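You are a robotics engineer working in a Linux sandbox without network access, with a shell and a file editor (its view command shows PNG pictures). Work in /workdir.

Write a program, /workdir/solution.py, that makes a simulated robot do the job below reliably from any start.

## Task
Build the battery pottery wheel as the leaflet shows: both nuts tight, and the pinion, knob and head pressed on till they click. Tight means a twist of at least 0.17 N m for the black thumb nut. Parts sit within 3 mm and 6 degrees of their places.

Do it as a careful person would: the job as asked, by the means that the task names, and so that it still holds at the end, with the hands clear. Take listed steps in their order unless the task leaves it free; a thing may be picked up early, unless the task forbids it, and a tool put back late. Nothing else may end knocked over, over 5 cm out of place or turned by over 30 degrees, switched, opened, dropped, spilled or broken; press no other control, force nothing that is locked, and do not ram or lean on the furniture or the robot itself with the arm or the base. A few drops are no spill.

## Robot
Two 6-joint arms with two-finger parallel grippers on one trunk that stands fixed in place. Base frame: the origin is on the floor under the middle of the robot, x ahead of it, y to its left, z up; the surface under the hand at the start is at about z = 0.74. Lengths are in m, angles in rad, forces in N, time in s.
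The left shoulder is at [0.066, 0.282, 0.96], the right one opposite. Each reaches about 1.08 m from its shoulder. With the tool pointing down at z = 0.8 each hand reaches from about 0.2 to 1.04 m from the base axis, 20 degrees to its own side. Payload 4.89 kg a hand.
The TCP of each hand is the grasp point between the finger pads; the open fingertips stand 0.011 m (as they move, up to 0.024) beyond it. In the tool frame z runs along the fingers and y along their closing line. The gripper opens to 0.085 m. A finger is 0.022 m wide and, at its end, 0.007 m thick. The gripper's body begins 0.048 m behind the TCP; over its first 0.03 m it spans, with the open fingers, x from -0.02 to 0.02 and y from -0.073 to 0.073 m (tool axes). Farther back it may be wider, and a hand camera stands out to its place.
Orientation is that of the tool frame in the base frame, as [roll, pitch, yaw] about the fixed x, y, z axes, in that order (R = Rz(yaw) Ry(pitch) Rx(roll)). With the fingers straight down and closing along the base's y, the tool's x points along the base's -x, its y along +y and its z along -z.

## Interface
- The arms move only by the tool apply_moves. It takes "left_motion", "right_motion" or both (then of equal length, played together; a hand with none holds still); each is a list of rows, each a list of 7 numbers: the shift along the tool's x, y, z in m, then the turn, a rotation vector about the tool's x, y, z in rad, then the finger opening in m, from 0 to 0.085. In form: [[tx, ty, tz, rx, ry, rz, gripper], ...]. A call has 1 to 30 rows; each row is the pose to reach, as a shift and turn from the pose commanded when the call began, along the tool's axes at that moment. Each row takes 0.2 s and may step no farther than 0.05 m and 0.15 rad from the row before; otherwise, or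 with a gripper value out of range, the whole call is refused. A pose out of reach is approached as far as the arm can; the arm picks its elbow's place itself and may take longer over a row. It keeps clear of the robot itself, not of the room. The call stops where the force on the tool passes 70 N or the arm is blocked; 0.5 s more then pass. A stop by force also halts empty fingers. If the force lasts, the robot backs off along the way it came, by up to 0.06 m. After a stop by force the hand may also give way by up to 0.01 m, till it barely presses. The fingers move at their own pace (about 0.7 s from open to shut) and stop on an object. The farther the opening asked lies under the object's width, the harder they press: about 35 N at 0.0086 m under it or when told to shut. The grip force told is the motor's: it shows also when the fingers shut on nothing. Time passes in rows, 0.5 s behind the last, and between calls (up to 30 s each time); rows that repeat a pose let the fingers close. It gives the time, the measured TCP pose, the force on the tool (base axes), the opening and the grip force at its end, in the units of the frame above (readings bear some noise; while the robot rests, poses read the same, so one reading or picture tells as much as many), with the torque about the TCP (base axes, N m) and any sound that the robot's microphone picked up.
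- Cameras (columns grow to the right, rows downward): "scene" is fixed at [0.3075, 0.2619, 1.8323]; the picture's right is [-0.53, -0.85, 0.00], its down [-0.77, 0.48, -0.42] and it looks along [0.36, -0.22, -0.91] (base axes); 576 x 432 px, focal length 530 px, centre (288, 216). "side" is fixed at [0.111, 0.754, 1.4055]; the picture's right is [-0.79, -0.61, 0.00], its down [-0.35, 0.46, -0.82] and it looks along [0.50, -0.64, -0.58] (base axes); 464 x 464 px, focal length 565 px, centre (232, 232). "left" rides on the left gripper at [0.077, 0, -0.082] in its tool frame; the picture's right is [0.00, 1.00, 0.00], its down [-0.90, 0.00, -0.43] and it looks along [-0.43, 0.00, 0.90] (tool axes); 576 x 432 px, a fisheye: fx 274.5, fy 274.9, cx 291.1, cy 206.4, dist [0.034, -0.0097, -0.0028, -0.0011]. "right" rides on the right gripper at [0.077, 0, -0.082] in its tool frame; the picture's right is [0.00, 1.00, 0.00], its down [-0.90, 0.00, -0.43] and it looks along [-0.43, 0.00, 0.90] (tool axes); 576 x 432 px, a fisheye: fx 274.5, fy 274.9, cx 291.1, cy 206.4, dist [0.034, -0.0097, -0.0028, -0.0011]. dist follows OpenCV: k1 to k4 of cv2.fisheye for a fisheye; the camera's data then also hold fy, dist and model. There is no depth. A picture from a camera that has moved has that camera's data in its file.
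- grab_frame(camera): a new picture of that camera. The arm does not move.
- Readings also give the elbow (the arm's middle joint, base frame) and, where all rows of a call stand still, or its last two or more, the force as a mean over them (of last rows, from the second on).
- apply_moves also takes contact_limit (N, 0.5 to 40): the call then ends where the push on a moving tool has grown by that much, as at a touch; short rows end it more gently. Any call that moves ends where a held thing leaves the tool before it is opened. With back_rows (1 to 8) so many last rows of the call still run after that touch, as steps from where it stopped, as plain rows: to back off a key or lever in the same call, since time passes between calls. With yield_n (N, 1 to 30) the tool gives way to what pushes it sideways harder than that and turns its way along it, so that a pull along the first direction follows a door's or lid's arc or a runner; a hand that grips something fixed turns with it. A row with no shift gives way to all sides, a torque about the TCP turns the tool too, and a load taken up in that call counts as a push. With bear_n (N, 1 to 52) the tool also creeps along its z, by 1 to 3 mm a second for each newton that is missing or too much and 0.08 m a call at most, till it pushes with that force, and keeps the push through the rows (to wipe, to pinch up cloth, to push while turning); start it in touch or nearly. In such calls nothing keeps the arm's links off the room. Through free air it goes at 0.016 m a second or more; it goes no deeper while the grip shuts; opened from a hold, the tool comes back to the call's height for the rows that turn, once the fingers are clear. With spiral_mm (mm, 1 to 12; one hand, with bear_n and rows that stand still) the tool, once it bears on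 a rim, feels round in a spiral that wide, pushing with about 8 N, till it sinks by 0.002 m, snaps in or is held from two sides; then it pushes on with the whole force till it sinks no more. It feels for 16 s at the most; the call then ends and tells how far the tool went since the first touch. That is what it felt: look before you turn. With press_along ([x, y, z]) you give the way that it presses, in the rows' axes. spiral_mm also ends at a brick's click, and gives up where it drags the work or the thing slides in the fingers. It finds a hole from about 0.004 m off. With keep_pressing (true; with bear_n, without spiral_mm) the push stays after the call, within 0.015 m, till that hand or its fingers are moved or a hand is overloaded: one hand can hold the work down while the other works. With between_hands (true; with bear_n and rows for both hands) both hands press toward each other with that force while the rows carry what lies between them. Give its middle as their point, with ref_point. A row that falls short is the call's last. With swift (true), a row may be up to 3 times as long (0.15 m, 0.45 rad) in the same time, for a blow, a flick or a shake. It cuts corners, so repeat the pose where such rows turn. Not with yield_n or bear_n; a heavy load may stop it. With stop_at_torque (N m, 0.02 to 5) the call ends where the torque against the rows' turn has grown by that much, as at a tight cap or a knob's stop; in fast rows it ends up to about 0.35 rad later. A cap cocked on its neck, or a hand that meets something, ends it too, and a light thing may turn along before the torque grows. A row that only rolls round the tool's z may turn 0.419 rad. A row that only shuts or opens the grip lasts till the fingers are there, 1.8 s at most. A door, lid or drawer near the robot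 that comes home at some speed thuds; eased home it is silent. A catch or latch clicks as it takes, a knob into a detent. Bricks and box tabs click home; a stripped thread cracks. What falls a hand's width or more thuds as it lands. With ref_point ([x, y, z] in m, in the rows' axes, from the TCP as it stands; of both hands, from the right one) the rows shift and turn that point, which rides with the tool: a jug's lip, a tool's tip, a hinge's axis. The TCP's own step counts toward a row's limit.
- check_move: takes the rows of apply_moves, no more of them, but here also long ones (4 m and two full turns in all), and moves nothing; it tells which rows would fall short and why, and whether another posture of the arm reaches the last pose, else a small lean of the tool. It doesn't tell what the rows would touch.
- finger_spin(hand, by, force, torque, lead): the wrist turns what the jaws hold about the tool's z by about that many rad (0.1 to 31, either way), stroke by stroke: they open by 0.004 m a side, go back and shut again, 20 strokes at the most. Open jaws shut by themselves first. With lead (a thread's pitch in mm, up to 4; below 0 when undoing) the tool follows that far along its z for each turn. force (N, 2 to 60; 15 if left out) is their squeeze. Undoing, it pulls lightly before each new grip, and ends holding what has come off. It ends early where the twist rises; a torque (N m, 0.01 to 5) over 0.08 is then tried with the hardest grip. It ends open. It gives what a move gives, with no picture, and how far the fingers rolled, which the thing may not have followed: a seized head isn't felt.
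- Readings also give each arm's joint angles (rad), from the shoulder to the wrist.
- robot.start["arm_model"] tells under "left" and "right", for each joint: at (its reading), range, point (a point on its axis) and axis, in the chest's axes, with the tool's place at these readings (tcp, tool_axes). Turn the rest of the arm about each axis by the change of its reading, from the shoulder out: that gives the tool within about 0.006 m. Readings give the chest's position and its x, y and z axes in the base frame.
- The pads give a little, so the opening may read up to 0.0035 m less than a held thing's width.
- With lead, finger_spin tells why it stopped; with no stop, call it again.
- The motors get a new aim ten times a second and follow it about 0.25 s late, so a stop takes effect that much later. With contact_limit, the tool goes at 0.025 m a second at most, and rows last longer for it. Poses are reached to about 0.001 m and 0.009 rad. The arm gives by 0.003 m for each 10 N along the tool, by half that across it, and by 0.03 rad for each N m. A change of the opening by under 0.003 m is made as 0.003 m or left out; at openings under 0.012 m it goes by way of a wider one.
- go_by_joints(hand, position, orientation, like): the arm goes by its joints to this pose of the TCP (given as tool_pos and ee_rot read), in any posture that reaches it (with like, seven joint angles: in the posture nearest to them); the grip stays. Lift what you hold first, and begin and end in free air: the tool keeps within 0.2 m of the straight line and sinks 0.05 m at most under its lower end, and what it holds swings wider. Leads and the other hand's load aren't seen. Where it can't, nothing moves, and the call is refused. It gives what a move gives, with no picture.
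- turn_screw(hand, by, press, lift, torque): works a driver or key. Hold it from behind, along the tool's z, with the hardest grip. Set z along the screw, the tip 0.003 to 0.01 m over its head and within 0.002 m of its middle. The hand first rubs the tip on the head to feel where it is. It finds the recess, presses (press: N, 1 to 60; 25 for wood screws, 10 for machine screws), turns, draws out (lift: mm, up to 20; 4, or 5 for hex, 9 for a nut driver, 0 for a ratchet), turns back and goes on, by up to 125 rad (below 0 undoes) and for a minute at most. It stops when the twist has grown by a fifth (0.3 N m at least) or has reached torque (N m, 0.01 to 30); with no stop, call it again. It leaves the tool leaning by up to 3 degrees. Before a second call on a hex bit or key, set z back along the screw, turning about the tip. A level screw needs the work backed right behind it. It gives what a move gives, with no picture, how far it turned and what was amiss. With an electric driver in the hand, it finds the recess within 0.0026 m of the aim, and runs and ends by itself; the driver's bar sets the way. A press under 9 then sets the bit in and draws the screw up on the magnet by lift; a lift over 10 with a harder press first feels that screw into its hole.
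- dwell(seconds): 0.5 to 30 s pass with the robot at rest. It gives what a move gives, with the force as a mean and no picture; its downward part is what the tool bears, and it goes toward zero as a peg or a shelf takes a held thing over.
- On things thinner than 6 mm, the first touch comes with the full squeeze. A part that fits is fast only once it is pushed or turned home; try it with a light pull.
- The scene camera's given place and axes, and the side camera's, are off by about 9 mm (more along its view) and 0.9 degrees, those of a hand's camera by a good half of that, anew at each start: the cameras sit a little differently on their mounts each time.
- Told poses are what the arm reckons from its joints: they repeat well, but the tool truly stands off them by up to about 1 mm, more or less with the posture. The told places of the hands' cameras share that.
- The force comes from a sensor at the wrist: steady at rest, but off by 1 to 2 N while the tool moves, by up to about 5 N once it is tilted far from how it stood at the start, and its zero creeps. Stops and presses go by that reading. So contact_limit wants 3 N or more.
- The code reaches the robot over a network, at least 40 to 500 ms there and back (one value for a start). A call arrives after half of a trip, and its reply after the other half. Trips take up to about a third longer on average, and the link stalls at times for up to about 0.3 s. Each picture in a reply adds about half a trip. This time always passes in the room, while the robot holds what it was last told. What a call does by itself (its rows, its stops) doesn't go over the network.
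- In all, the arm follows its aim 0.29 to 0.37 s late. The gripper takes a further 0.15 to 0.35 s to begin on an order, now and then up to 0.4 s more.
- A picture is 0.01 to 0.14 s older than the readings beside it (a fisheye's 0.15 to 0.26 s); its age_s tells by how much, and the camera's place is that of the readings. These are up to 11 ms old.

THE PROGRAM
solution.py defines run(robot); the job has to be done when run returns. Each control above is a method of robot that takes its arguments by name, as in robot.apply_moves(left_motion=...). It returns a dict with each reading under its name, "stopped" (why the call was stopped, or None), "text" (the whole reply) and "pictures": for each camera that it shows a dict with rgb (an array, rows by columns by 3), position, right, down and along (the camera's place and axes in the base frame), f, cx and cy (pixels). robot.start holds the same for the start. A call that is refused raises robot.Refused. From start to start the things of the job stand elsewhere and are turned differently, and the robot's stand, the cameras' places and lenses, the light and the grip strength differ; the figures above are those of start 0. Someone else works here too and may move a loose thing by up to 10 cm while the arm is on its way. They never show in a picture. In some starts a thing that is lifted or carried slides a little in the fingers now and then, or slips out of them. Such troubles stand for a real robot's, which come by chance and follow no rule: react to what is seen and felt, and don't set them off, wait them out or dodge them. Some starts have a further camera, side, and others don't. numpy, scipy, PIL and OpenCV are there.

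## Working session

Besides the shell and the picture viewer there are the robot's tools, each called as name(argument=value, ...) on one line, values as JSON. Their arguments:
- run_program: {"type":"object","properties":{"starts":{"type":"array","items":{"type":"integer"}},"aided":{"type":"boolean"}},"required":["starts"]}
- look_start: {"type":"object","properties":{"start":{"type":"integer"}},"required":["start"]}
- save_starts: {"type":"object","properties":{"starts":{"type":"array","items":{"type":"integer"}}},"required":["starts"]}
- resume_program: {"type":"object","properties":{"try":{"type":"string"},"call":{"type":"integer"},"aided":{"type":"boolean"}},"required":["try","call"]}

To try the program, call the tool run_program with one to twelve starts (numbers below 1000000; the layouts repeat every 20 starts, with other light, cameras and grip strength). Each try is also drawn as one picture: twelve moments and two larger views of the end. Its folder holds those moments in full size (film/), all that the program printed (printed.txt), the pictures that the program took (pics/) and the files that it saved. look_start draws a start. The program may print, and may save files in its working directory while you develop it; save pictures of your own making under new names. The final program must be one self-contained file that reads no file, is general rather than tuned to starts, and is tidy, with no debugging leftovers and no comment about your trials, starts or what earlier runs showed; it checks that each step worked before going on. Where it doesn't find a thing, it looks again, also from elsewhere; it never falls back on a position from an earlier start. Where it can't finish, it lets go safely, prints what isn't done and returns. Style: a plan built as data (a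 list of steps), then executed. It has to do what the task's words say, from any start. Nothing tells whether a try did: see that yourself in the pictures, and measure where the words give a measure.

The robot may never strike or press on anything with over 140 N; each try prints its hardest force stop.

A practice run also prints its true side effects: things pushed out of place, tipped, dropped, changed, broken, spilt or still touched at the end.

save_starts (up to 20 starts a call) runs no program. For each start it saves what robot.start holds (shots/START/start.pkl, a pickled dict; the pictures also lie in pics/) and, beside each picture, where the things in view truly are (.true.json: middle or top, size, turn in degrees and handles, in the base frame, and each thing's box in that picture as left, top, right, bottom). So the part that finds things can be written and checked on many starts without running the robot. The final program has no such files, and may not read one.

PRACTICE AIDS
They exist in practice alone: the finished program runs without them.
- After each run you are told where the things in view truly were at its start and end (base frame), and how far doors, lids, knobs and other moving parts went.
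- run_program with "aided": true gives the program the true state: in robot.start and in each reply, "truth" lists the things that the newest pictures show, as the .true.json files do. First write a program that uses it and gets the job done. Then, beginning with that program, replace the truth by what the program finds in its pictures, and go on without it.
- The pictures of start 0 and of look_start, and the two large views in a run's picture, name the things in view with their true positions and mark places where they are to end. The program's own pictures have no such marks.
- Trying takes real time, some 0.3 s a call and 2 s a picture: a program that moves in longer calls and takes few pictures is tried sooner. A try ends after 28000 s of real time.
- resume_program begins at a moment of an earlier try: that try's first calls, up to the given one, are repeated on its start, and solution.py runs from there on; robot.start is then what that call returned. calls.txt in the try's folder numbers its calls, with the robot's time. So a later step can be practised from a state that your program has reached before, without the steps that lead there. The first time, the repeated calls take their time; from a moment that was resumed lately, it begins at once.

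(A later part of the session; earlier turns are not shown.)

View /workdir/tmp/a.png

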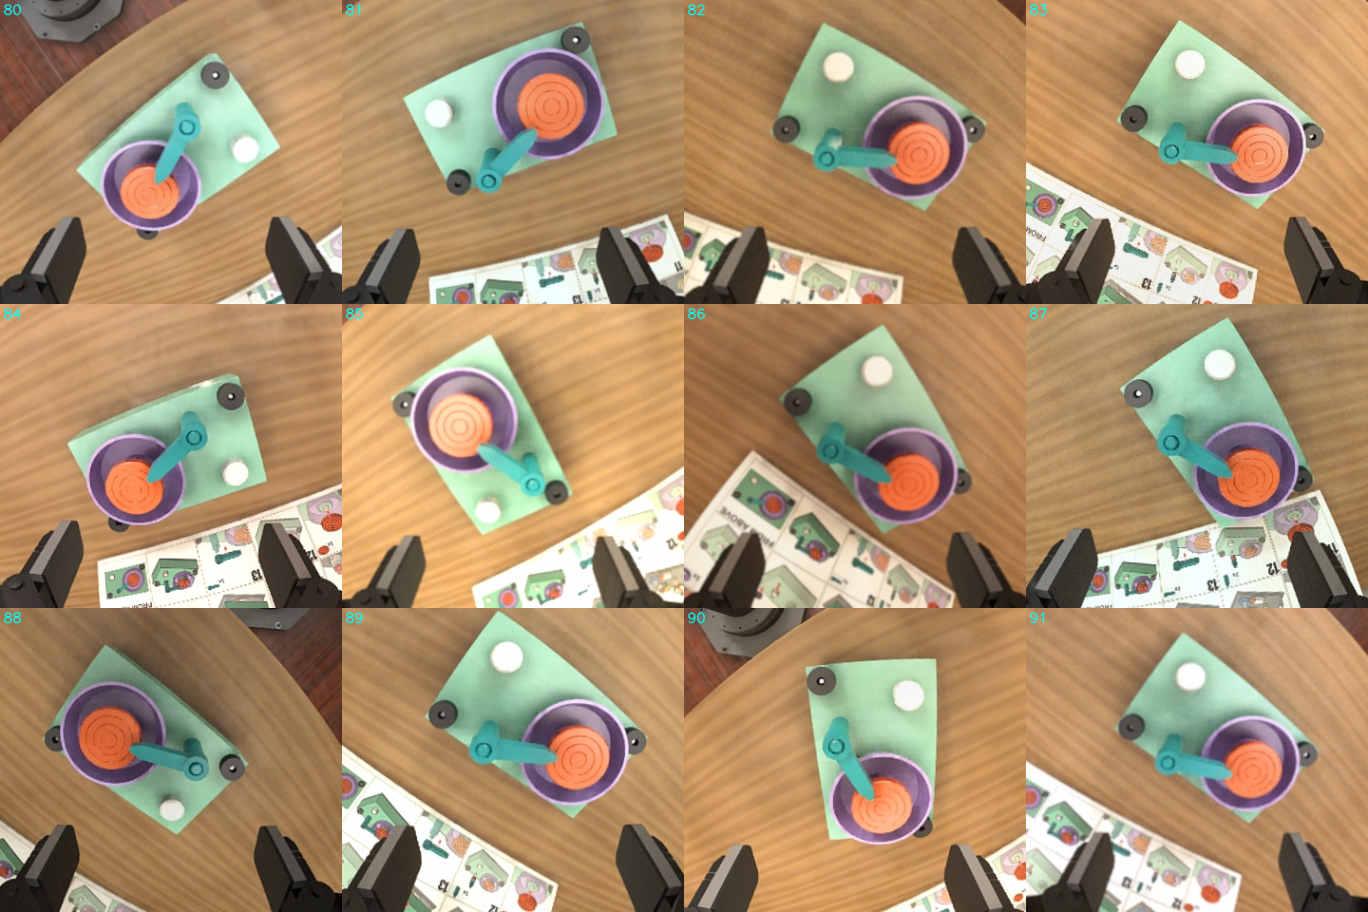

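```bash
cd /workdir && cmp solution.py tmp/solution_035.py && echo same && ls runs | tail -20 && for s in 80 81 82 83 84 85 86 87 88 89 90 91; do echo "== $s"; wc -l runs/035_start$s/calls.txt; cat runs/035_start$s/printed.txt | head -40; done
```

```text
same
030_start3
031_start63
032_start63
033_start63
034_start0
034_start1
034_start2
034_start3
035_start80
035_start81
035_start82
035_start83
035_start84
035_start85
035_start86
035_start87
035_start88
035_start89
035_start90
035_start91
== 80
323 runs/035_start80/calls.txt
The pottery wheel is built.
== 81
645 runs/035_start81/calls.txt
The pottery wheel is built.
== 82
321 runs/035_start82/calls.txt
The pottery wheel is built.
== 83
340 runs/035_start83/calls.txt
The pottery wheel is built.
== 84
316 runs/035_start84/calls.txt
The pottery wheel is built.
== 85
336 runs/035_start85/calls.txt
The pottery wheel is built.
== 86
543 runs/035_start86/calls.txt
The pottery wheel is built.
== 87
336 runs/035_start87/calls.txt
The pottery wheel is built.
== 88
364 runs/035_start88/calls.txt
The pottery wheel is built.
== 89
385 runs/035_start89/calls.txt
The pottery wheel is built.
== 90
426 runs/035_start90/calls.txt
The pottery wheel is built.
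== 91
343 runs/035_start91/calls.txt
The pottery wheel is built.
```

```bash
cd /workdir; wc -l solution.py; ls dev/src; cat tmp/m2.py
```

```text
1947 solution.py
10_geometry.py
20_parts.py
30_vision.py
40_finding.py
50_hand.py
60_planning.py
65_bench.py
70_builder.py
import glob,json,cv2,sys,numpy as np
sys.path.insert(0,'dev'); from mont import montage
ims=[];lab=[]
for a in sys.argv[1:]:
    run,n=a.split(':')
    fs=sorted(glob.glob(f'runs/{run}/pics/*.png'),key=lambda f:int(f.split('/')[-1].split('_')[0]))
    fs=[f for f in fs if 'left' in f or 'right' in f][-int(n):]
    ims+=[cv2.resize(cv2.imread(f)[60:380,130:450,::-1],(112,112),interpolation=cv2.INTER_AREA) for f in fs]; lab+=[f.split('/')[-1][:-4][:5] for f in fs]
montage(ims,14,'tmp/a.png',lab)
```

```bash
cd /workdir && ls runs/035_start81 runs/035_start81/film; head -5 runs/035_start81/calls.txt | cut -c1-400; for s in 80 81 82 83 84 85 86 87 88 89 90 91; do echo "== $s"; grep -n -i -E "left the tool|thud|crack|blocked|passed|refus" runs/035_start$s/calls.txt | cut -c1-260 | head -20; done
```

```text
runs/035_start81:
calls.txt
film
film.png
pics
printed.txt
solution.py

runs/035_start81/film:
00_0s.png
01_49s.png
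02_122s.png
03_181s.png
04_258s.png
05_363s.png
06_720s.png
07_1076s.png
08_1430s.png
09_1706s.png
10_2004s.png
11_2339s.png
1 3.7 s apply_moves
2 5.3 s apply_moves
3 5.8 s grab_frame
4 9.3 s apply_moves
5 9.7 s grab_frame
== 80
== 81
== 82
== 83
== 84
== 85
== 86
== 87
== 88
== 89
== 90
== 91
```

```bash
cd /workdir && sed -n '/^class Bench/,$p' solution.py | head -520
```

```text
class Bench:
    """The table and the poses of all things whose place is known."""

    def __init__(self):
        self.table = None       # its outline
        self.loose = {}         # in the base frame; the chassis and the leaflet are among them
        self.mounted = {}       # in the frame of the chassis
        self.last_seen = {}     # of the things that went astray

    def pose_of(self, part):
        return self.loose[CHASSIS] @ self.mounted[part] if part in self.mounted else self.loose[part]

    def things(self, without=()):
        parts = [*self.loose, *(self.mounted if CHASSIS in self.loose else ())]
        return [(part, self.pose_of(part)) for part in parts if part not in without]

    def missing(self):
        return [part for part in (CHASSIS, *STEP_OF) if part not in self.loose and part not in self.mounted]

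    def points(self, without=()):
        """Points on everything that a hand could run into."""
        return cloud_of(self.things(without))

    def around(self, part, pose):
        return neighbours(self.things(), part, pose)

    def backdrops(self, views):
        return [Backdrop(view, self.things(), self.table) for view in views]

    def grid(self, low, high, step, headway=0.0):
        """A lattice that fills a box, and which of its points are over the table and over what stands on it."""
        points = lattice(low, high, step)
        lowest = points[:, :, :1]
        heights = headroom(lowest.reshape(-1, 3), self.things()).reshape(lowest.shape[:3]) + points[..., 2] - low[2]
        return points, (inland(self.table, lowest) > 0) & (heights > headway)

    def spots(self, part, source):
        """Places on the table that have room for a part, the handiest first."""
        grid = lattice(self.table.min(0), self.table.max(0), 0.025).reshape(-1, 2)
        grid = grid[inland(self.table, grid) > part.radius + 0.04]
        room = cKDTree(self.points([part])[:, :2]).query(grid)[0] - part.high[1]
        costs = norm(grid - source[:2, 3], axis=1) + 1.5 * norm(grid - (0.6, 0), axis=1) - 6 * np.minimum(room, 0.05)
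        return grid[[i for i in np.argsort(costs) if room[i] > 15 * MM][:80]]

    def seat(self, step, present=None):
        """Where a step's part has to go, turned as little as may be from its present pose."""
        part, seat = step.part, self.loose[CHASSIS] @ step.seat
        if step.onto in self.mounted:
            seat[:2, 3] = (self.pose_of(step.onto) @ inv(STEP_OF[step.onto].seat) @ step.seat)[:2, 3]
        wanted, yaw = yaw_of(seat), yaw_of(seat if present is None else present)
        if step.meshes:
            other = self.pose_of(step.meshes)
            toward = np.arctan2(*(other - seat)[1::-1, 3])
            wanted = toward + part.period * (DEG / 2 - (yaw_of(other) - toward - np.pi) / step.meshes.period)
        if part.keyed or step.meshes:
            yaw += wrap(wanted - yaw, part.period * DEG)
        return upright(*seat[:3, 3], yaw)

    def lined_up(self, step, pose, distance, lean):
        """Whether a step's part is in its seat or straight over it, within a distance and a lean."""
        seat = self.seat(step, pose)
        turned = step.part.keyed and abs(wrap(yaw_of(pose) - yaw_of(seat))) > 4 * DEG
        return apart(pose, seat) < distance and lean_of(pose) < lean and not turned

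    def sight(self, views, part, distance, **options):
        """(rating, pose) of a part within about a distance of its known pose."""
        pose = self.pose_of(part)
        return rate(views, part, pose, freedom(part, pose, distance), self.around(part, pose), **options)

    def sight_seated(self, views, step, seat):
        """The pose of a step's part if the views show it in its seat. Black on grey shows by its edges alone."""
        part, others = step.part, self.around(step.part, seat)
        rating, pose = rate(views, part, seat, freedom(part, seat, 0.002), others)
        support = fit(views, [(part.solids, pose)], freedom(part, pose, 0.002), others, reaches=(1,))[1]
        return pose if (rating > LIKELY / 2 or support > 0.22) and self.lined_up(step, pose, 2.5 * MM, DEG) else None

    def sight_wheel(self, views):
        """Measures where the chassis with all its parts stands; tells whether it is about where it was."""
        model = [(part.solids, self.pose_of(part)) for part in (CHASSIS, *self.mounted)]
        others = neighbours(self.loose.items(), CHASSIS, self.loose[CHASSIS])
        pose, support = fit(views, model, [0.004, 0.004, 0, 0, 0, 0.05], others, reaches=WIDE_REACHES)
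        if support > 0.2:
            self.loose[CHASSIS] = pose
        return support > 0.2

    def check_wheel(self, views):
        if not self.sight_wheel(views):
            raise Lost(CHASSIS, self.loose.pop(CHASSIS))

    def forget_gone(self, views):
        """Strikes out the loose things whose places these views show to be empty; tells whether there were any."""
        gone = []
        for part, pose in self.loose.items():
            others = neighbours(self.loose.items(), part, pose) if part is CHASSIS else self.around(part, pose)
            good = [view for view in views if view.shows(carry(pose, part.cloud[::5]), others).mean() > 0.85
                    and unit(view.eye - pose[:3, 3])[2] > 0.7]
            if not good or part is LEAFLET or part is CHASSIS and COVER in self.missing():
                continue
            least = SURE / 2 if standing(pose) else LIKELY / 4
            if not (self.sight_wheel(good) if part is CHASSIS else self.sight(good, part, 0.003)[0] > least):
                gone.append(part)
        for part in gone:
            del self.loose[part]
        return bool(gone)

    def enter(self, matches, least):
        """Enters the good ones among (rating, pose, part), each part and each place once."""
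        for rating, pose, part in sorted(matches, key=lambda match: -match[0]):
            taken = any(norm(carry(at, thing.middle) - carry(pose, part.middle)) < 9 * MM
                        for thing, at in self.loose.items() if thing.colour == part.colour)
            if rating > least and part not in self.loose and not taken:
                reversed_ = part.reversible and pose[:3, 2] @ self.last_seen.get(part, pose)[:3, 2] < -0.5
                self.loose[part] = part.overturned(pose) if reversed_ else pose

    def find_standing(self, views, parts):
        """Looks in the views for parts that stand upright on the table."""
        known, backdrops, matches = self.things(), self.backdrops(views), []
        for part in parts:
            shown = COVER if part is CHASSIS and COVER in self.mounted else part
            within = np.eye(4) if shown is part else self.mounted[shown]
            level = TABLE + within[2, 3] + shown.core[2]
            if part is LEAFLET:
                points, yaws = lattice((0.95, -0.2, level), (1.1, 0.2, level), 0.15).reshape(-1, 3), [0]
            else:
                step = max(3 * MM, part.radius / 12)
                grid = self.grid((*self.table.min(0), level), (*self.table.max(0), level), step)
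                points = candidates(backdrops, shown, *grid, 3 if part.radius > 0.04 else 6)
                yaws = np.arange(0, part.period, 20) * DEG if part.keyed else [0]
            for point in points:
                rating, pose = match_standing(backdrops, shown, point, yaws, known)
                matches.append((rating, pose @ inv(within), part))
        self.enter(matches, SURE)

    def traces(self, views, part, count, near=None, reach=0.0):
        """(rating, pose) of a part in any pose at the likeliest points round a place or anywhere on the table."""
        known, backdrops = self.things(), self.backdrops(views)
        low, high = (self.table.min(0), self.table.max(0)) if near is None else (near - reach, near + reach)
        step, size = max(3 * MM, part.radius / 10, (high - low).max() / 180), norm(part.high - part.middle)
        points, allowed = self.grid((*low, TABLE + 4 * MM), (*high, TABLE + PILE), step, 3 * MM)
        distance = cKDTree(self.points([LEAFLET])).query(points, distance_upper_bound=size)[0]
        allowed &= (distance > 3 * MM) & (np.minimum(distance, points[..., 2] - TABLE) < size)
        on_wheel = (abs(carry(inv(self.loose[CHASSIS]), points)) < CHASSIS.high + (0, 0, 1)).all(-1)
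        points = [point for region in (on_wheel, ~on_wheel)
                  for point in candidates(backdrops, part, points, allowed & region, count)]
        matches = [match_fallen(backdrops, part, point, known) for point in points]
        return sorted(matches, key=lambda match: -match[0])

    def identify(self, views, part, near):
        """Looks in close views of a place for a part, or another missing one of its colour."""
        alike = {other.name: other for other in [*self.missing(), part] if other.colour == part.colour}
        self.enter([(*match, other) for other in alike.values()
                    for match in self.traces(views, other, 2, near, 0.02 + part.radius)[:1]], LIKELY)


# ---------------------------------------------------------------- doing the job

TRIES = 16
CARRY_HEIGHT = 0.08         # over the table; clears every loose part
PUSH_FIT = 22               # N; with much more, a part slides in the fingers
MOST_ASKEW = 5.2 * DEG      # that a part may sit in its place
SNUG = 2 * MM               # by which the post is pushed toward the head and down, more than its play
NUT_TORQUE = 0.24
NUT_RUN = 38                # rad that a nut turns from the top of its stud until it is tight


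class Builder:
    def __init__(self, robot):
        self.robot = robot
        self.hands = [Hand(robot, name) for name in ('left', 'right')]
        self.bench = Bench()
        self.setbacks = 0       # in the present step
        self.slipped = []       # widths of the holds that have failed on the part that is being stood up

    # Moving about.

    def travel(self, hand, target):
        """Goes to a pose by the lowest way that is clear, with the other hand out of the way."""
        for other in self.hands:
            if other is not hand and target is not hand.rest and apart(other.pose, other.rest) > 0.02:
                self.travel(other, other.rest)
        points, ends, opening = self.bench.points(), (hand.pose, target), max(hand.opening, hand.width)
        leaning = max(pose[2, 2] for pose in ends) > -np.cos(20 * DEG)

        def way_at(height):
            corners = [raised(pose, height - pose[2, 3]) for pose in ends]
            corners[1:1] = [plumb(corner) for corner in corners if leaning]
            corners = [hand.nearest_reached(corner) for corner in corners]
            legs = [hand.between(a, b, 0.015) for a, b in zip(corners, corners[1:])]
            return corners, sum(legs, corners[:1])

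        def underside(pose):
            under_load = over_table(hand.load.part.bounds, pose @ hand.load.held) if hand.load else 1
            return min(over_table(gripper(opening) + CAMERA_AND_WRIST, pose), under_load)

        lowest, best = max(pose[2, 3] for pose in ends), (-np.inf, None)
        if leaning or apart(*ends) > 0.015:
            lowest += max(0, CARRY_HEIGHT - min(map(underside, way_at(lowest)[1])))
        for height in lowest + np.arange(0, 0.2, 0.02):
            corners, way = way_at(height)
            best = max(best, (min(hand.free_room(pose, points) for pose in way), corners), key=lambda choice: choice[0])
            if best[0] > 15 * MM:
                break
        stops = [*best[1], target]
        hand.go(*[stop for stop, before in zip(stops, [hand.pose] + stops) if norm(stop - before) > 1e-6] or [target],
                step=0.028 if hand.load else 0.047)

    def look_from(self, hand, pose):
        """A view from a pose, or from as near to it as the hand can safely come."""
        points, pose = self.bench.points(), hand.nearest_reached(pose)
        while hand.free_room(pose, points) < (8 if hand.load else 15) * MM and pose[2, 3] < TABLE + 0.35:
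            pose = hand.nearest_reached(raised(pose, 0.01))
        self.travel(hand, pose)
        return hand.look()

    # Looking.

    def sweep(self, hand, shift=0.0):
        """Views of a hand's half of the table from high up."""
        hand.opening = WIDE_OPEN
        return [self.look_from(hand, frame((x - shift, (y - 2 * shift) * hand.side, 1.04), tool_axes(5 * shift)))
                for x, y in ((0.57, 0.4), (0.78, 0.4), (0.78, 0.12), (0.57, 0.12))]

    def inspect(self, point, distance):
        """Views of a point from three sides."""
        hand = min(self.hands,
                   key=lambda hand: norm(hand.shoulder - point) + 0.1 * (apart(hand.pose, hand.rest) < 0.02))
        hand.opening = WIDE_OPEN
        return [self.look_from(hand, backed(frame(point, tool_axes(hand.outward(point) + turn * DEG)), distance))
                for turn in (-85, 0, 85)]

    def calibrate(self, hand, views):
        """Finds how the hand's camera sits on its mount, with further views of the chassis from three sides."""
        middle = raised(self.bench.loose[CHASSIS], 15 * MM)[:3, 3]
        for turn, lean in ((-75, -10), (0, 20), (75, 0)):
            axes = tool_axes(hand.outward(middle) + turn * DEG, lean * DEG)
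            views.append(self.look_from(hand, frame(middle - axes @ [-0.018, 0, 0.117], axes)))
        pose, support = fit(views, [(CHASSIS.solids, self.bench.loose[CHASSIS])], [0.01, 0.01, MM, 0, 0, 0.1],
                            reaches=(10, 8, 6, 4, 3, 2, 1.5, 1, 1), mount_spread=[0.005, 0.005, 0.01] + [0.012] * 3)
        if support < 0.4:
            raise Trouble('the chassis did not stay where it was seen')
        error = pose[2, 3] - TABLE
        hand.mount, hand.height_error = inv(views[0].told) @ views[0].pose, hand.height_error + error
        hand.pose, self.bench.loose[CHASSIS] = raised(hand.pose, -error), raised(pose, -error)
        for view in views:
            view.pose = raised(view.pose, -error)

    def survey(self):
        """Calibrates both cameras and finds everything on the table."""
        bench, views = self.bench, []
        for hand in self.hands:
            for attempt in range(3):
                own = self.sweep(hand, 0.03 * attempt)
                bench.table = table_outline(views + own)
                bench.loose.pop(CHASSIS, None)
                bench.find_standing(own, [part for part in (CHASSIS, LEAFLET) if part not in bench.loose])
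                if CHASSIS in bench.loose and self.attempt(self.calibrate, hand, own):
                    break
            else:
                raise Hopeless('the chassis was not found')
            views += own
        bench.table = table_outline(views)
        bench.loose.pop(LEAFLET, None)
        bench.find_standing(views, [LEAFLET])
        for _ in range(2):
            bench.find_standing(views, bench.missing())
        self.attempt(self.track_down, views)

    def hunt(self, views, near):
        """Takes a close look at each trace of a missing part that the views show."""
        bench = self.bench
        if CHASSIS not in bench.loose:
            bench.find_standing(views, [CHASSIS])
        for part in bench.missing() if CHASSIS in bench.loose else ():
            for rating, pose in bench.traces(views, part, 3, near, 0.2)[:2] if part not in bench.loose else ():
                if rating > LIKELY / 3 and part not in bench.loose:
                    point = carry(pose, part.core)
                    bench.identify(self.inspect(point, 0.085 + part.radius), part, point[:2])
                    bench.enter([(rating, pose, part)], 2 * LIKELY)

    def track_down(self, views, near=None):
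        """Looks for what is missing, and for what the views show to have left its place."""
        self.hunt(views, near)
        if self.bench.forget_gone(views):
            self.hunt(views, near)

    def search(self, step):
        """Looks all over the table and on the wheel, from several places if need be, for what a step needs."""
        bench, part = self.bench, step.part
        for attempt in range(5):
            wanted = [thing for thing in (CHASSIS, part) if thing not in bench.loose]
            if not wanted:
                return
            if attempt == 4:
                raise Hopeless(f'the {wanted[0].name} was not found')
            if attempt == 1 and CHASSIS in bench.loose:
                middle = bench.loose[CHASSIS][:3, 3]
                views = self.inspect(middle, 0.17)
                self.track_down(views, middle[:2])
                if CHASSIS in bench.loose and part not in bench.loose:
                    if (pose := bench.sight_seated(views, step, bench.seat(step))) is not None:
                        bench.loose[part] = pose
            else:
                self.track_down([view for hand in self.hands for view in self.sweep(hand, 0.02 * attempt)])

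    # Handling.

    def take(self, part, way):
        """Looks at a part from close by, grips it and measures how it sits in the fingers."""
        bench, hand, known = self.bench, way.hand, self.bench.loose[part]
        hand.opening = way.width + way.play
        self.travel(hand, hand.nearest_reached(clear_of(part, known, way.pick, way.width)))
        view = hand.look()
        rating, pose = (bench.sight([view], part, 0.005, reaches=WIDE_REACHES) if standing(known)
                        else bench.sight([view], part, MM))
        if rating < (SURE if standing(known) else LIKELY) / 2 ** self.setbacks:
            raise Lost(part, bench.loose.pop(part))
        turns = part.keyed or not standing(known)
        grip = (pose @ inv(known) if turns else frame((pose - known)[:3, 3])) @ way.pick
        del bench.loose[part]
        hand.move(backed(clear_of(part, pose, grip, way.width), -HOVER / 2), grip, contact_limit=6)
        if norm((hand.measured - grip)[:3, 3]) > 2.5 * MM or not hand.grip(way.width):
            raise Lost(part, pose)
        view = hand.look()
        pose = fit([view], [(part.solids, pose)], freedom(part, pose, MM, 0.03), bench.around(part, pose))[0]
        hand.load = Load(part, inv(hand.pose) @ pose, hand.width, grip if standing(known) else way.place)

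    def release(self, hand):
        load, hand.load = hand.load, None
        hand.set_opening(load.width + FINGER_ROOM)
        hand.withdraw(clear_of(load.part, hand.measured @ load.held, hand.measured, load.width))

    def put_down(self, hand):
        """Puts the held part on the table."""
        load = hand.load
        self.travel(hand, hand.nearest_reached(raised(load.place, 25 * MM)))
        hand.move(raised(load.place, 15 * MM), raised(load.place, -10 * MM), contact_limit=5)
        pose = hand.measured @ load.held
        self.release(hand)
        if lean_of(pose) > 12 * DEG or load.skewed:
            raise Lost(load.part, pose)
        self.bench.loose[load.part] = upright(*pose[:2, 3], TABLE, yaw_of(pose))

    def follow_slide(self, hand, view):
        """Measures whether the held part has slid down in the fingers, and allows for that."""
        part, pose = hand.load.part, hand.pose @ hand.load.held
        others = self.bench.around(part, pose)
        colour_match(view, part, pose, others)
        fits = [fit([view], [(part.solids, raised(pose, -slide * MM))], [0, 0, 0.003, 0, 0, 0], others)
                for slide in (0, 3, 6)]
        found, support = max(fits, key=lambda result: result[1])
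        if found[2, 3] < pose[2, 3] - 1.5 * MM and support > 0.12:
            hand.load.held = inv(hand.pose) @ found

    def grip_wheel(self, way):
        """Looks at the wheel from close by and grips something on it; gives the pose of that grip."""
        bench, hand, known = self.bench, way.hand, self.bench.loose[CHASSIS]
        hand.opening = way.width + way.play
        self.travel(hand, hand.nearest_reached(backed(way.pick, 0.055)))
        bench.check_wheel([hand.look()])
        grip = bench.loose[CHASSIS] @ inv(known) @ way.pick
        hand.go(backed(grip, 0.045), grip, contact_limit=6)
        if not hand.grip(way.width):
            raise Trouble('the fingers missed their hold on the wheel')
        return grip

    def leave_wheel(self, way):
        way.hand.set_opening(way.width + way.play)
        way.hand.withdraw(backed(way.hand.pose, 0.055))

    # Putting a part in.

    def way_to_seat(self, step, source):
        points, seat = self.bench.points([step.part]), self.bench.seat(step)
        return cheapest(upright_way(hand, step.part, source, seat, step.rise, lean, points)
                        for hand in self.hands for lean in step.leans)

    def line_up(self, hand, step, place):
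        """Brings the held part over its seat; gives the seat as it is measured from there."""
        bench, load, views = self.bench, hand.load, []
        for aside in (step.part.radius + 5 * MM, 0):
            over = raised(bench.seat(step, place @ load.held), step.rise) @ inv(load.held)
            if aside:
                views.append(self.look_from(hand, frame(-aside * plumb(over)[:3, 0]) @ raised(over, 15 * MM)))
            else:
                self.travel(hand, hand.nearest_reached(over))
                views.append(hand.look())
            self.follow_slide(hand, views[-1])
            views[-1].screens.append((step.part.solids, hand.pose @ load.held))
            if step.part is not COVER or views[-1].shows(carry(bench.loose[CHASSIS], CHASSIS.cloud)).mean() > 0.25:
                bench.check_wheel(views)
        if step.onto is not CHASSIS:
            pose = bench.pose_of(step.onto)
            spread = freedom(step.onto, pose, 0.3 * MM, 0.005)
            pose = fit(views, [(step.onto.solids, pose)], spread, bench.around(step.onto, pose))[0]
            bench.mounted[step.onto] = inv(bench.loose[CHASSIS]) @ pose
        seat = bench.seat(step, hand.pose @ load.held)
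        hand.move(raised(seat, step.rise - GAP / 2) @ inv(load.held), contact_limit=8)
        return seat

    def lower(self, hand, step, seat):
        """Lowers the held part onto its seat and, if it catches on something, works it in."""
        def height():
            return (hand.measured @ hand.load.held)[2, 3] - seat[2, 3]

        def press(force, **options):
            hand.bear([hand.pose] * (6 if force > 12 else 4), force, **options)

        def twist():
            reach = 2 * DEG if part.keyed else (part.period or 30) * DEG / 2
            axis = frame(seat[:3, 3])
            hand.bear([axis @ upright(0, 0, 0, share * reach) @ inv(axis) @ hand.pose
                       for share in (0.5, 1, 0.5, 0, -0.5, -1, -0.5, 0)], 6)

        part = step.part
        if not hand.move(raised(seat, -6 * MM) @ inv(hand.load.held), contact_limit=8, step=3 * MM):
            raise Trouble(f'the {part.name} met nothing in its place')
        if step.finish == 'tighten' and height() < 3 * MM:      # a nut meets the thread only the right way up
            hand.withdraw(raised(hand.measured, step.rise - height()))
            hand.load.held = part.overturned(hand.load.held)
            raise Trouble(f'the {part.name} is upside down')
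        remedies = [lambda: press(12), lambda: self.follow_slide(hand, hand.look()), twist,
                    lambda: press(PUSH_FIT if step.finish == 'click' else 12), lambda: press(12, spiral_mm=3)]
        for remedy in remedies:
            if height() > step.slack:
                remedy()
        if height() > (step.rise - GAP - 2 * MM if step.finish == 'click' else step.slack):
            hand.withdraw(raised(hand.measured, step.rise - height()))
            raise Trouble(f'the {part.name} did not go in')

    def straighten(self, step):
        """Grips the post under a sagging arm, aims the arm and sets the post down so that its peg keeps it upright."""
        bench, post, aim = self.bench, step.onto, yaw_of(self.bench.loose[step.part])
        foot = upright(*bench.seat(STEP_OF[post])[:3, 3], aim) @ frame((SNUG, 0, 0))
        setting = foot @ upright(0, 0, -SNUG, yaw_of(bench.seat(step)) - aim) @ inv(foot)
        way = side_way(self.hands, post, foot, bench.points([post]))
        if way.cost == np.inf:
            raise Trouble(f'no hand can straighten the {post.name}')
        way.hand.move(self.grip_wheel(way) @ inv(way.pick) @ setting @ way.pick, step=MM)
        self.leave_wheel(way)

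    def level(self, step):
        """Measures from three sides how the arm sits, and straightens its post until it sits well."""
        bench, part = self.bench, step.part
        sagging, spread = frame((MM, 0, MM), rot([0, MOST_ASKEW, 0])), np.repeat([0.003, 0.1], 3)
        bench.loose[part] = bench.seat(step) @ sagging
        for attempt in range(6):
            if attempt:
                self.straighten(step)
            views = self.inspect(carry(bench.loose[part], part.middle), 0.12)
            bench.check_wheel(views)
            seat = bench.seat(step)
            rating, pose = rate(views, part, seat @ sagging, spread, bench.around(part, seat), reaches=WIDE_REACHES)
            askew = norm(turn_of(inv(seat) @ pose))
            if rating < LIKELY or apart(pose, seat) > 7 * MM or askew > 3 * MOST_ASKEW:
                raise Lost(part, bench.loose.pop(part))
            bench.loose[part] = pose
            if askew < MOST_ASKEW:
                bench.mounted[part] = inv(bench.loose[CHASSIS]) @ bench.loose.pop(part)
                return
        raise Trouble(f'the {part.name} sags')

    def click(self, hand, part, seat):
        """Presses a part on until it clicks: in the grip, and if that slips, with the fingertips."""
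        if 'snap' not in hand.heard:
            hand.bear([hand.pose] * 6, PUSH_FIT)
        self.release(hand)
        if 'snap' not in hand.heard:
            axes = hand.pose[:3, :3]
            corner = (-11 * MM * np.sign(np.round(axes[2, 0], 1)), 0, tip_reach(0))
            touch = frame(carry(seat, (0, 0, part.height)) - axes @ corner, axes)
            hand.set_opening(0)
            hand.move(raised(touch, 10 * MM), raised(touch, -3 * MM), contact_limit=6)
            for force in (20, 30, 40):
                if 'snap' not in hand.heard:
                    hand.bear([hand.pose] * 6, force)
            hand.withdraw(raised(touch, HOVER))
            hand.set_opening(part.handles[0].width * MM + FINGER_ROOM)
        if 'snap' not in hand.heard:
            raise Lost(part, seat)

    def spin(self, hand, turn):
        """Turns a nut by the fingers; gives how far they rolled."""
        hand.read(self.robot.finger_spin(hand=hand.name, by=turn, force=20, lead=float(np.sign(turn)),
                                         torque=NUT_TORQUE if turn > 0 else 2 * NUT_TORQUE))
        hand.pose = hand.measured
        return abs(float(hand.reply['fingers rolled']))

    def tighten(self, hand, part, seat):
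        """Runs a nut down its stud and tightens it."""
        width, hand.load, rolled = hand.load.width, None, 0
        while rolled < 2 * NUT_RUN:
            rolled += self.spin(hand, 25)
            if hand.reply['stopped']:
                break
        tight = 'torque asked for' in hand.reply['text'] and rolled > 0.65 * NUT_RUN
        hand.opening = hand.width
        hand.withdraw(clear_of(part, seat, hand.pose, width))
        if not tight:
            raise Lost(part, seat)

    def unscrew(self, hand):
        """Takes the gripped nut off its stud."""
        load, hand.load = hand.load, None
        for _ in range(4):
            self.spin(hand, -25)
            if hand.width < load.width + 2 * MM:
                hand.load = load
                return
        hand.opening = hand.width
        raise Hopeless('a nut is stuck on its stud')

    def finish(self, hand, step, seat):
        """Takes the held part from over its seat into it, lets go and checks that it is there."""
        bench, part = self.bench, step.part
        hand.heard = ''
        self.lower(hand, step, seat)
        if step.finish == 'click':
            self.click(hand, part, seat)
        elif step.finish == 'tighten':
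            self.tighten(hand, part, seat)
```

```bash
cd /workdir && sed -n '/^class Bench/,$p' solution.py | sed -n '520,800p'
```

```text
            self.tighten(hand, part, seat)
        else:
            self.release(hand)
        if step.finish == 'level':
            return self.level(step)
        view = hand.look()
        bench.mounted[part] = inv(bench.loose[CHASSIS]) @ seat
        if not bench.sight_wheel([view]):
            if step.finish == 'set':
                del bench.mounted[part]
            raise Lost(CHASSIS, bench.loose.pop(CHASSIS))
        pose = bench.sight_seated([view], step, bench.pose_of(part))
        if pose is None and step.finish == 'set':
            del bench.mounted[part]
            raise Lost(part, seat)
        if pose is not None:
            bench.mounted[part] = inv(bench.loose[CHASSIS]) @ pose

    def restand(self, step, on_stud):
        """Stands a part up at a place from which a hand can take it to its seat."""
        bench, part = self.bench, step.part
        source, points = bench.loose[part], bench.points([part])

        def suits(pose):
            if lean_of(pose) < part.rights * DEG + 0.01:
                return self.way_to_seat(step, upright(*pose[:2, 3], TABLE, yaw_of(pose))).cost < np.inf
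            return any(grip_cost(hand, pose @ hold, width, 0.04, points) < np.inf
                       for width, hold in righting_holds(part, tuple(pose[2, :3].round(3))) for hand in self.hands)

        choices = ([(0, part.handles[0].width * MM, hold) for hold in grips(part, np.eye(4), 0)] if on_stud
                   else [(cost + 30 * self.slipped.count(width), width, hold)
                         for cost, width, hold in holds(part, source)])
        way = way_to_table(self.hands, part, source, choices, bench.spots(part, source), points, suits)
        if way.cost == np.inf:
            raise Hopeless(f'no hand can take the {part.name} to its place')
        self.slipped.append(way.width)
        self.take(part, way)
        way.hand.load.place = way.place
        if on_stud:
            self.unscrew(way.hand)
        self.put_down(way.hand)
        self.slipped = []

    def pull_wheel(self, seat):
        """Draws the wheel a little nearer, by the cover's boss or by a pillar."""
        bench, chassis = self.bench, self.bench.loose[CHASSIS]
        handles = ([(COVER, bench.pose_of(COVER))] if COVER in bench.mounted else
                   [(PILLAR, chassis @ frame((x * MM, y * MM, 0))) for x, y in STUDS])
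        others, points = bench.points([CHASSIS, *bench.mounted]), bench.points([COVER] * (COVER in bench.mounted))
        hand = min(self.hands, key=lambda hand: norm(hand.shoulder - seat[:3, 3]))
        for turn in (0, 25, -25, 50, -50):
            shift = frame(rot([0, 0, hand.outward(seat[:3, 3]) + turn * DEG]) @ (-0.03, 0, 0))
            way = cheapest(upright_way(hand, part, pose, pose, 0, lean, points)
                           for part, pose in handles for lean in LEANS)
            if way.cost < np.inf and clearance(CHASSIS.bounds, shift @ chassis, others) > 4 * MM:
                grip = self.grip_wheel(way)
                hand.move(shift @ grip, contact_limit=15)
                bench.loose[CHASSIS] = frame((*(hand.measured - grip)[:2, 3], 0)) @ bench.loose[CHASSIS]
                self.leave_wheel(way)
                bench.check_wheel([hand.look()])
                return
        raise Hopeless('the wheel stands out of reach')

    def advance(self, step):
        """Does whatever comes next toward a step."""
        bench, part = self.bench, step.part
        self.search(step)
        source = bench.loose[part]
        seat = bench.seat(step, source)
        height = source[2, 3] - seat[2, 3]
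        entered = bench.lined_up(step, source, 4 * MM, 20 * DEG) and -4 * MM < height < step.rise
        if entered:
            bench.loose[part] = raised(seat, height)
        there = self.way_to_seat(step, seat)
        drops_in = entered and step.finish == 'set'
        if drops_in and height < step.slack and bench.lined_up(step, source, 2.5 * MM, MOST_ASKEW):
            del bench.loose[part]
            bench.mounted[part] = inv(bench.loose[CHASSIS]) @ seat
        elif there.cost == np.inf:
            self.pull_wheel(seat)
        elif entered and step.finish == 'click' or drops_in and self.setbacks % 2:
            there.pick = raised(there.place, height)
            self.take(part, there)
            self.finish(there.hand, step, seat)
        elif not standing(source) or (way := self.way_to_seat(step, source)).cost == np.inf:
            self.restand(step, entered and step.finish == 'tighten')
        else:
            if part is COVER:       # once it is held, it hides the wheel
                bench.check_wheel([self.look_from(way.hand, raised(way.place, step.rise))])
            self.take(part, way)
            self.finish(way.hand, step, self.line_up(way.hand, step, way.place))

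    # Troubles.

    def free_hands(self):
        """Puts down what the hands hold and draws them back from the work."""
        for hand in self.hands:
            if hand.load:
                self.put_down(hand)
            elif hand.opening == 0 or hand.pose[2, 3] < TABLE + 0.15:
                hand.set_opening(max(hand.opening, hand.width + FINGER_ROOM))
                hand.withdraw(backed(hand.measured, 0.05))

    def attempt(self, action, *arguments):
        """Tries an action. After a trouble, frees the hands and looks for what went astray."""
        troubles = []
        while len(troubles) < 4:
            try:
                if not troubles:
                    action(*arguments)
                    return True
                self.free_hands()
                for lost in [trouble for trouble in troubles if isinstance(trouble, Lost)][-1:]:
                    self.bench.last_seen[lost.part], near = lost.pose, lost.pose[:2, 3]
                    self.track_down(self.inspect(np.array([*near, TABLE]), 0.2), near)
                return False
            except Trouble as trouble:
                troubles.append(trouble)
        raise Hopeless(str(troubles[-1]))

    def carry_out(self, step):
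        self.setbacks, self.slipped = 0, []
        for _ in range(TRIES):
            self.setbacks += not self.attempt(self.advance, step)
            if step.part in self.bench.mounted:
                return
        raise Hopeless(f'the {step.part.name} could not be put in')

    def stand_back(self):
        try:
            self.free_hands()
            for hand in self.hands:
                self.travel(hand, hand.rest)
        except (Trouble, self.robot.Refused) as reason:
            print(f'The hands could not be cleared: {reason}')


def run(robot):
    builder = Builder(robot)
    try:
        builder.survey()
        for step in PLAN:
            builder.carry_out(step)
    except Exception as reason:     # whatever it was, the hands must let go
        left = [step.part.name for step in PLAN if step.part not in builder.bench.mounted]
        print(f'Stopped: {reason}. Not put in: {", ".join(left)}.')
    else:
        print('The pottery wheel is built.')
    builder.stand_back()
```

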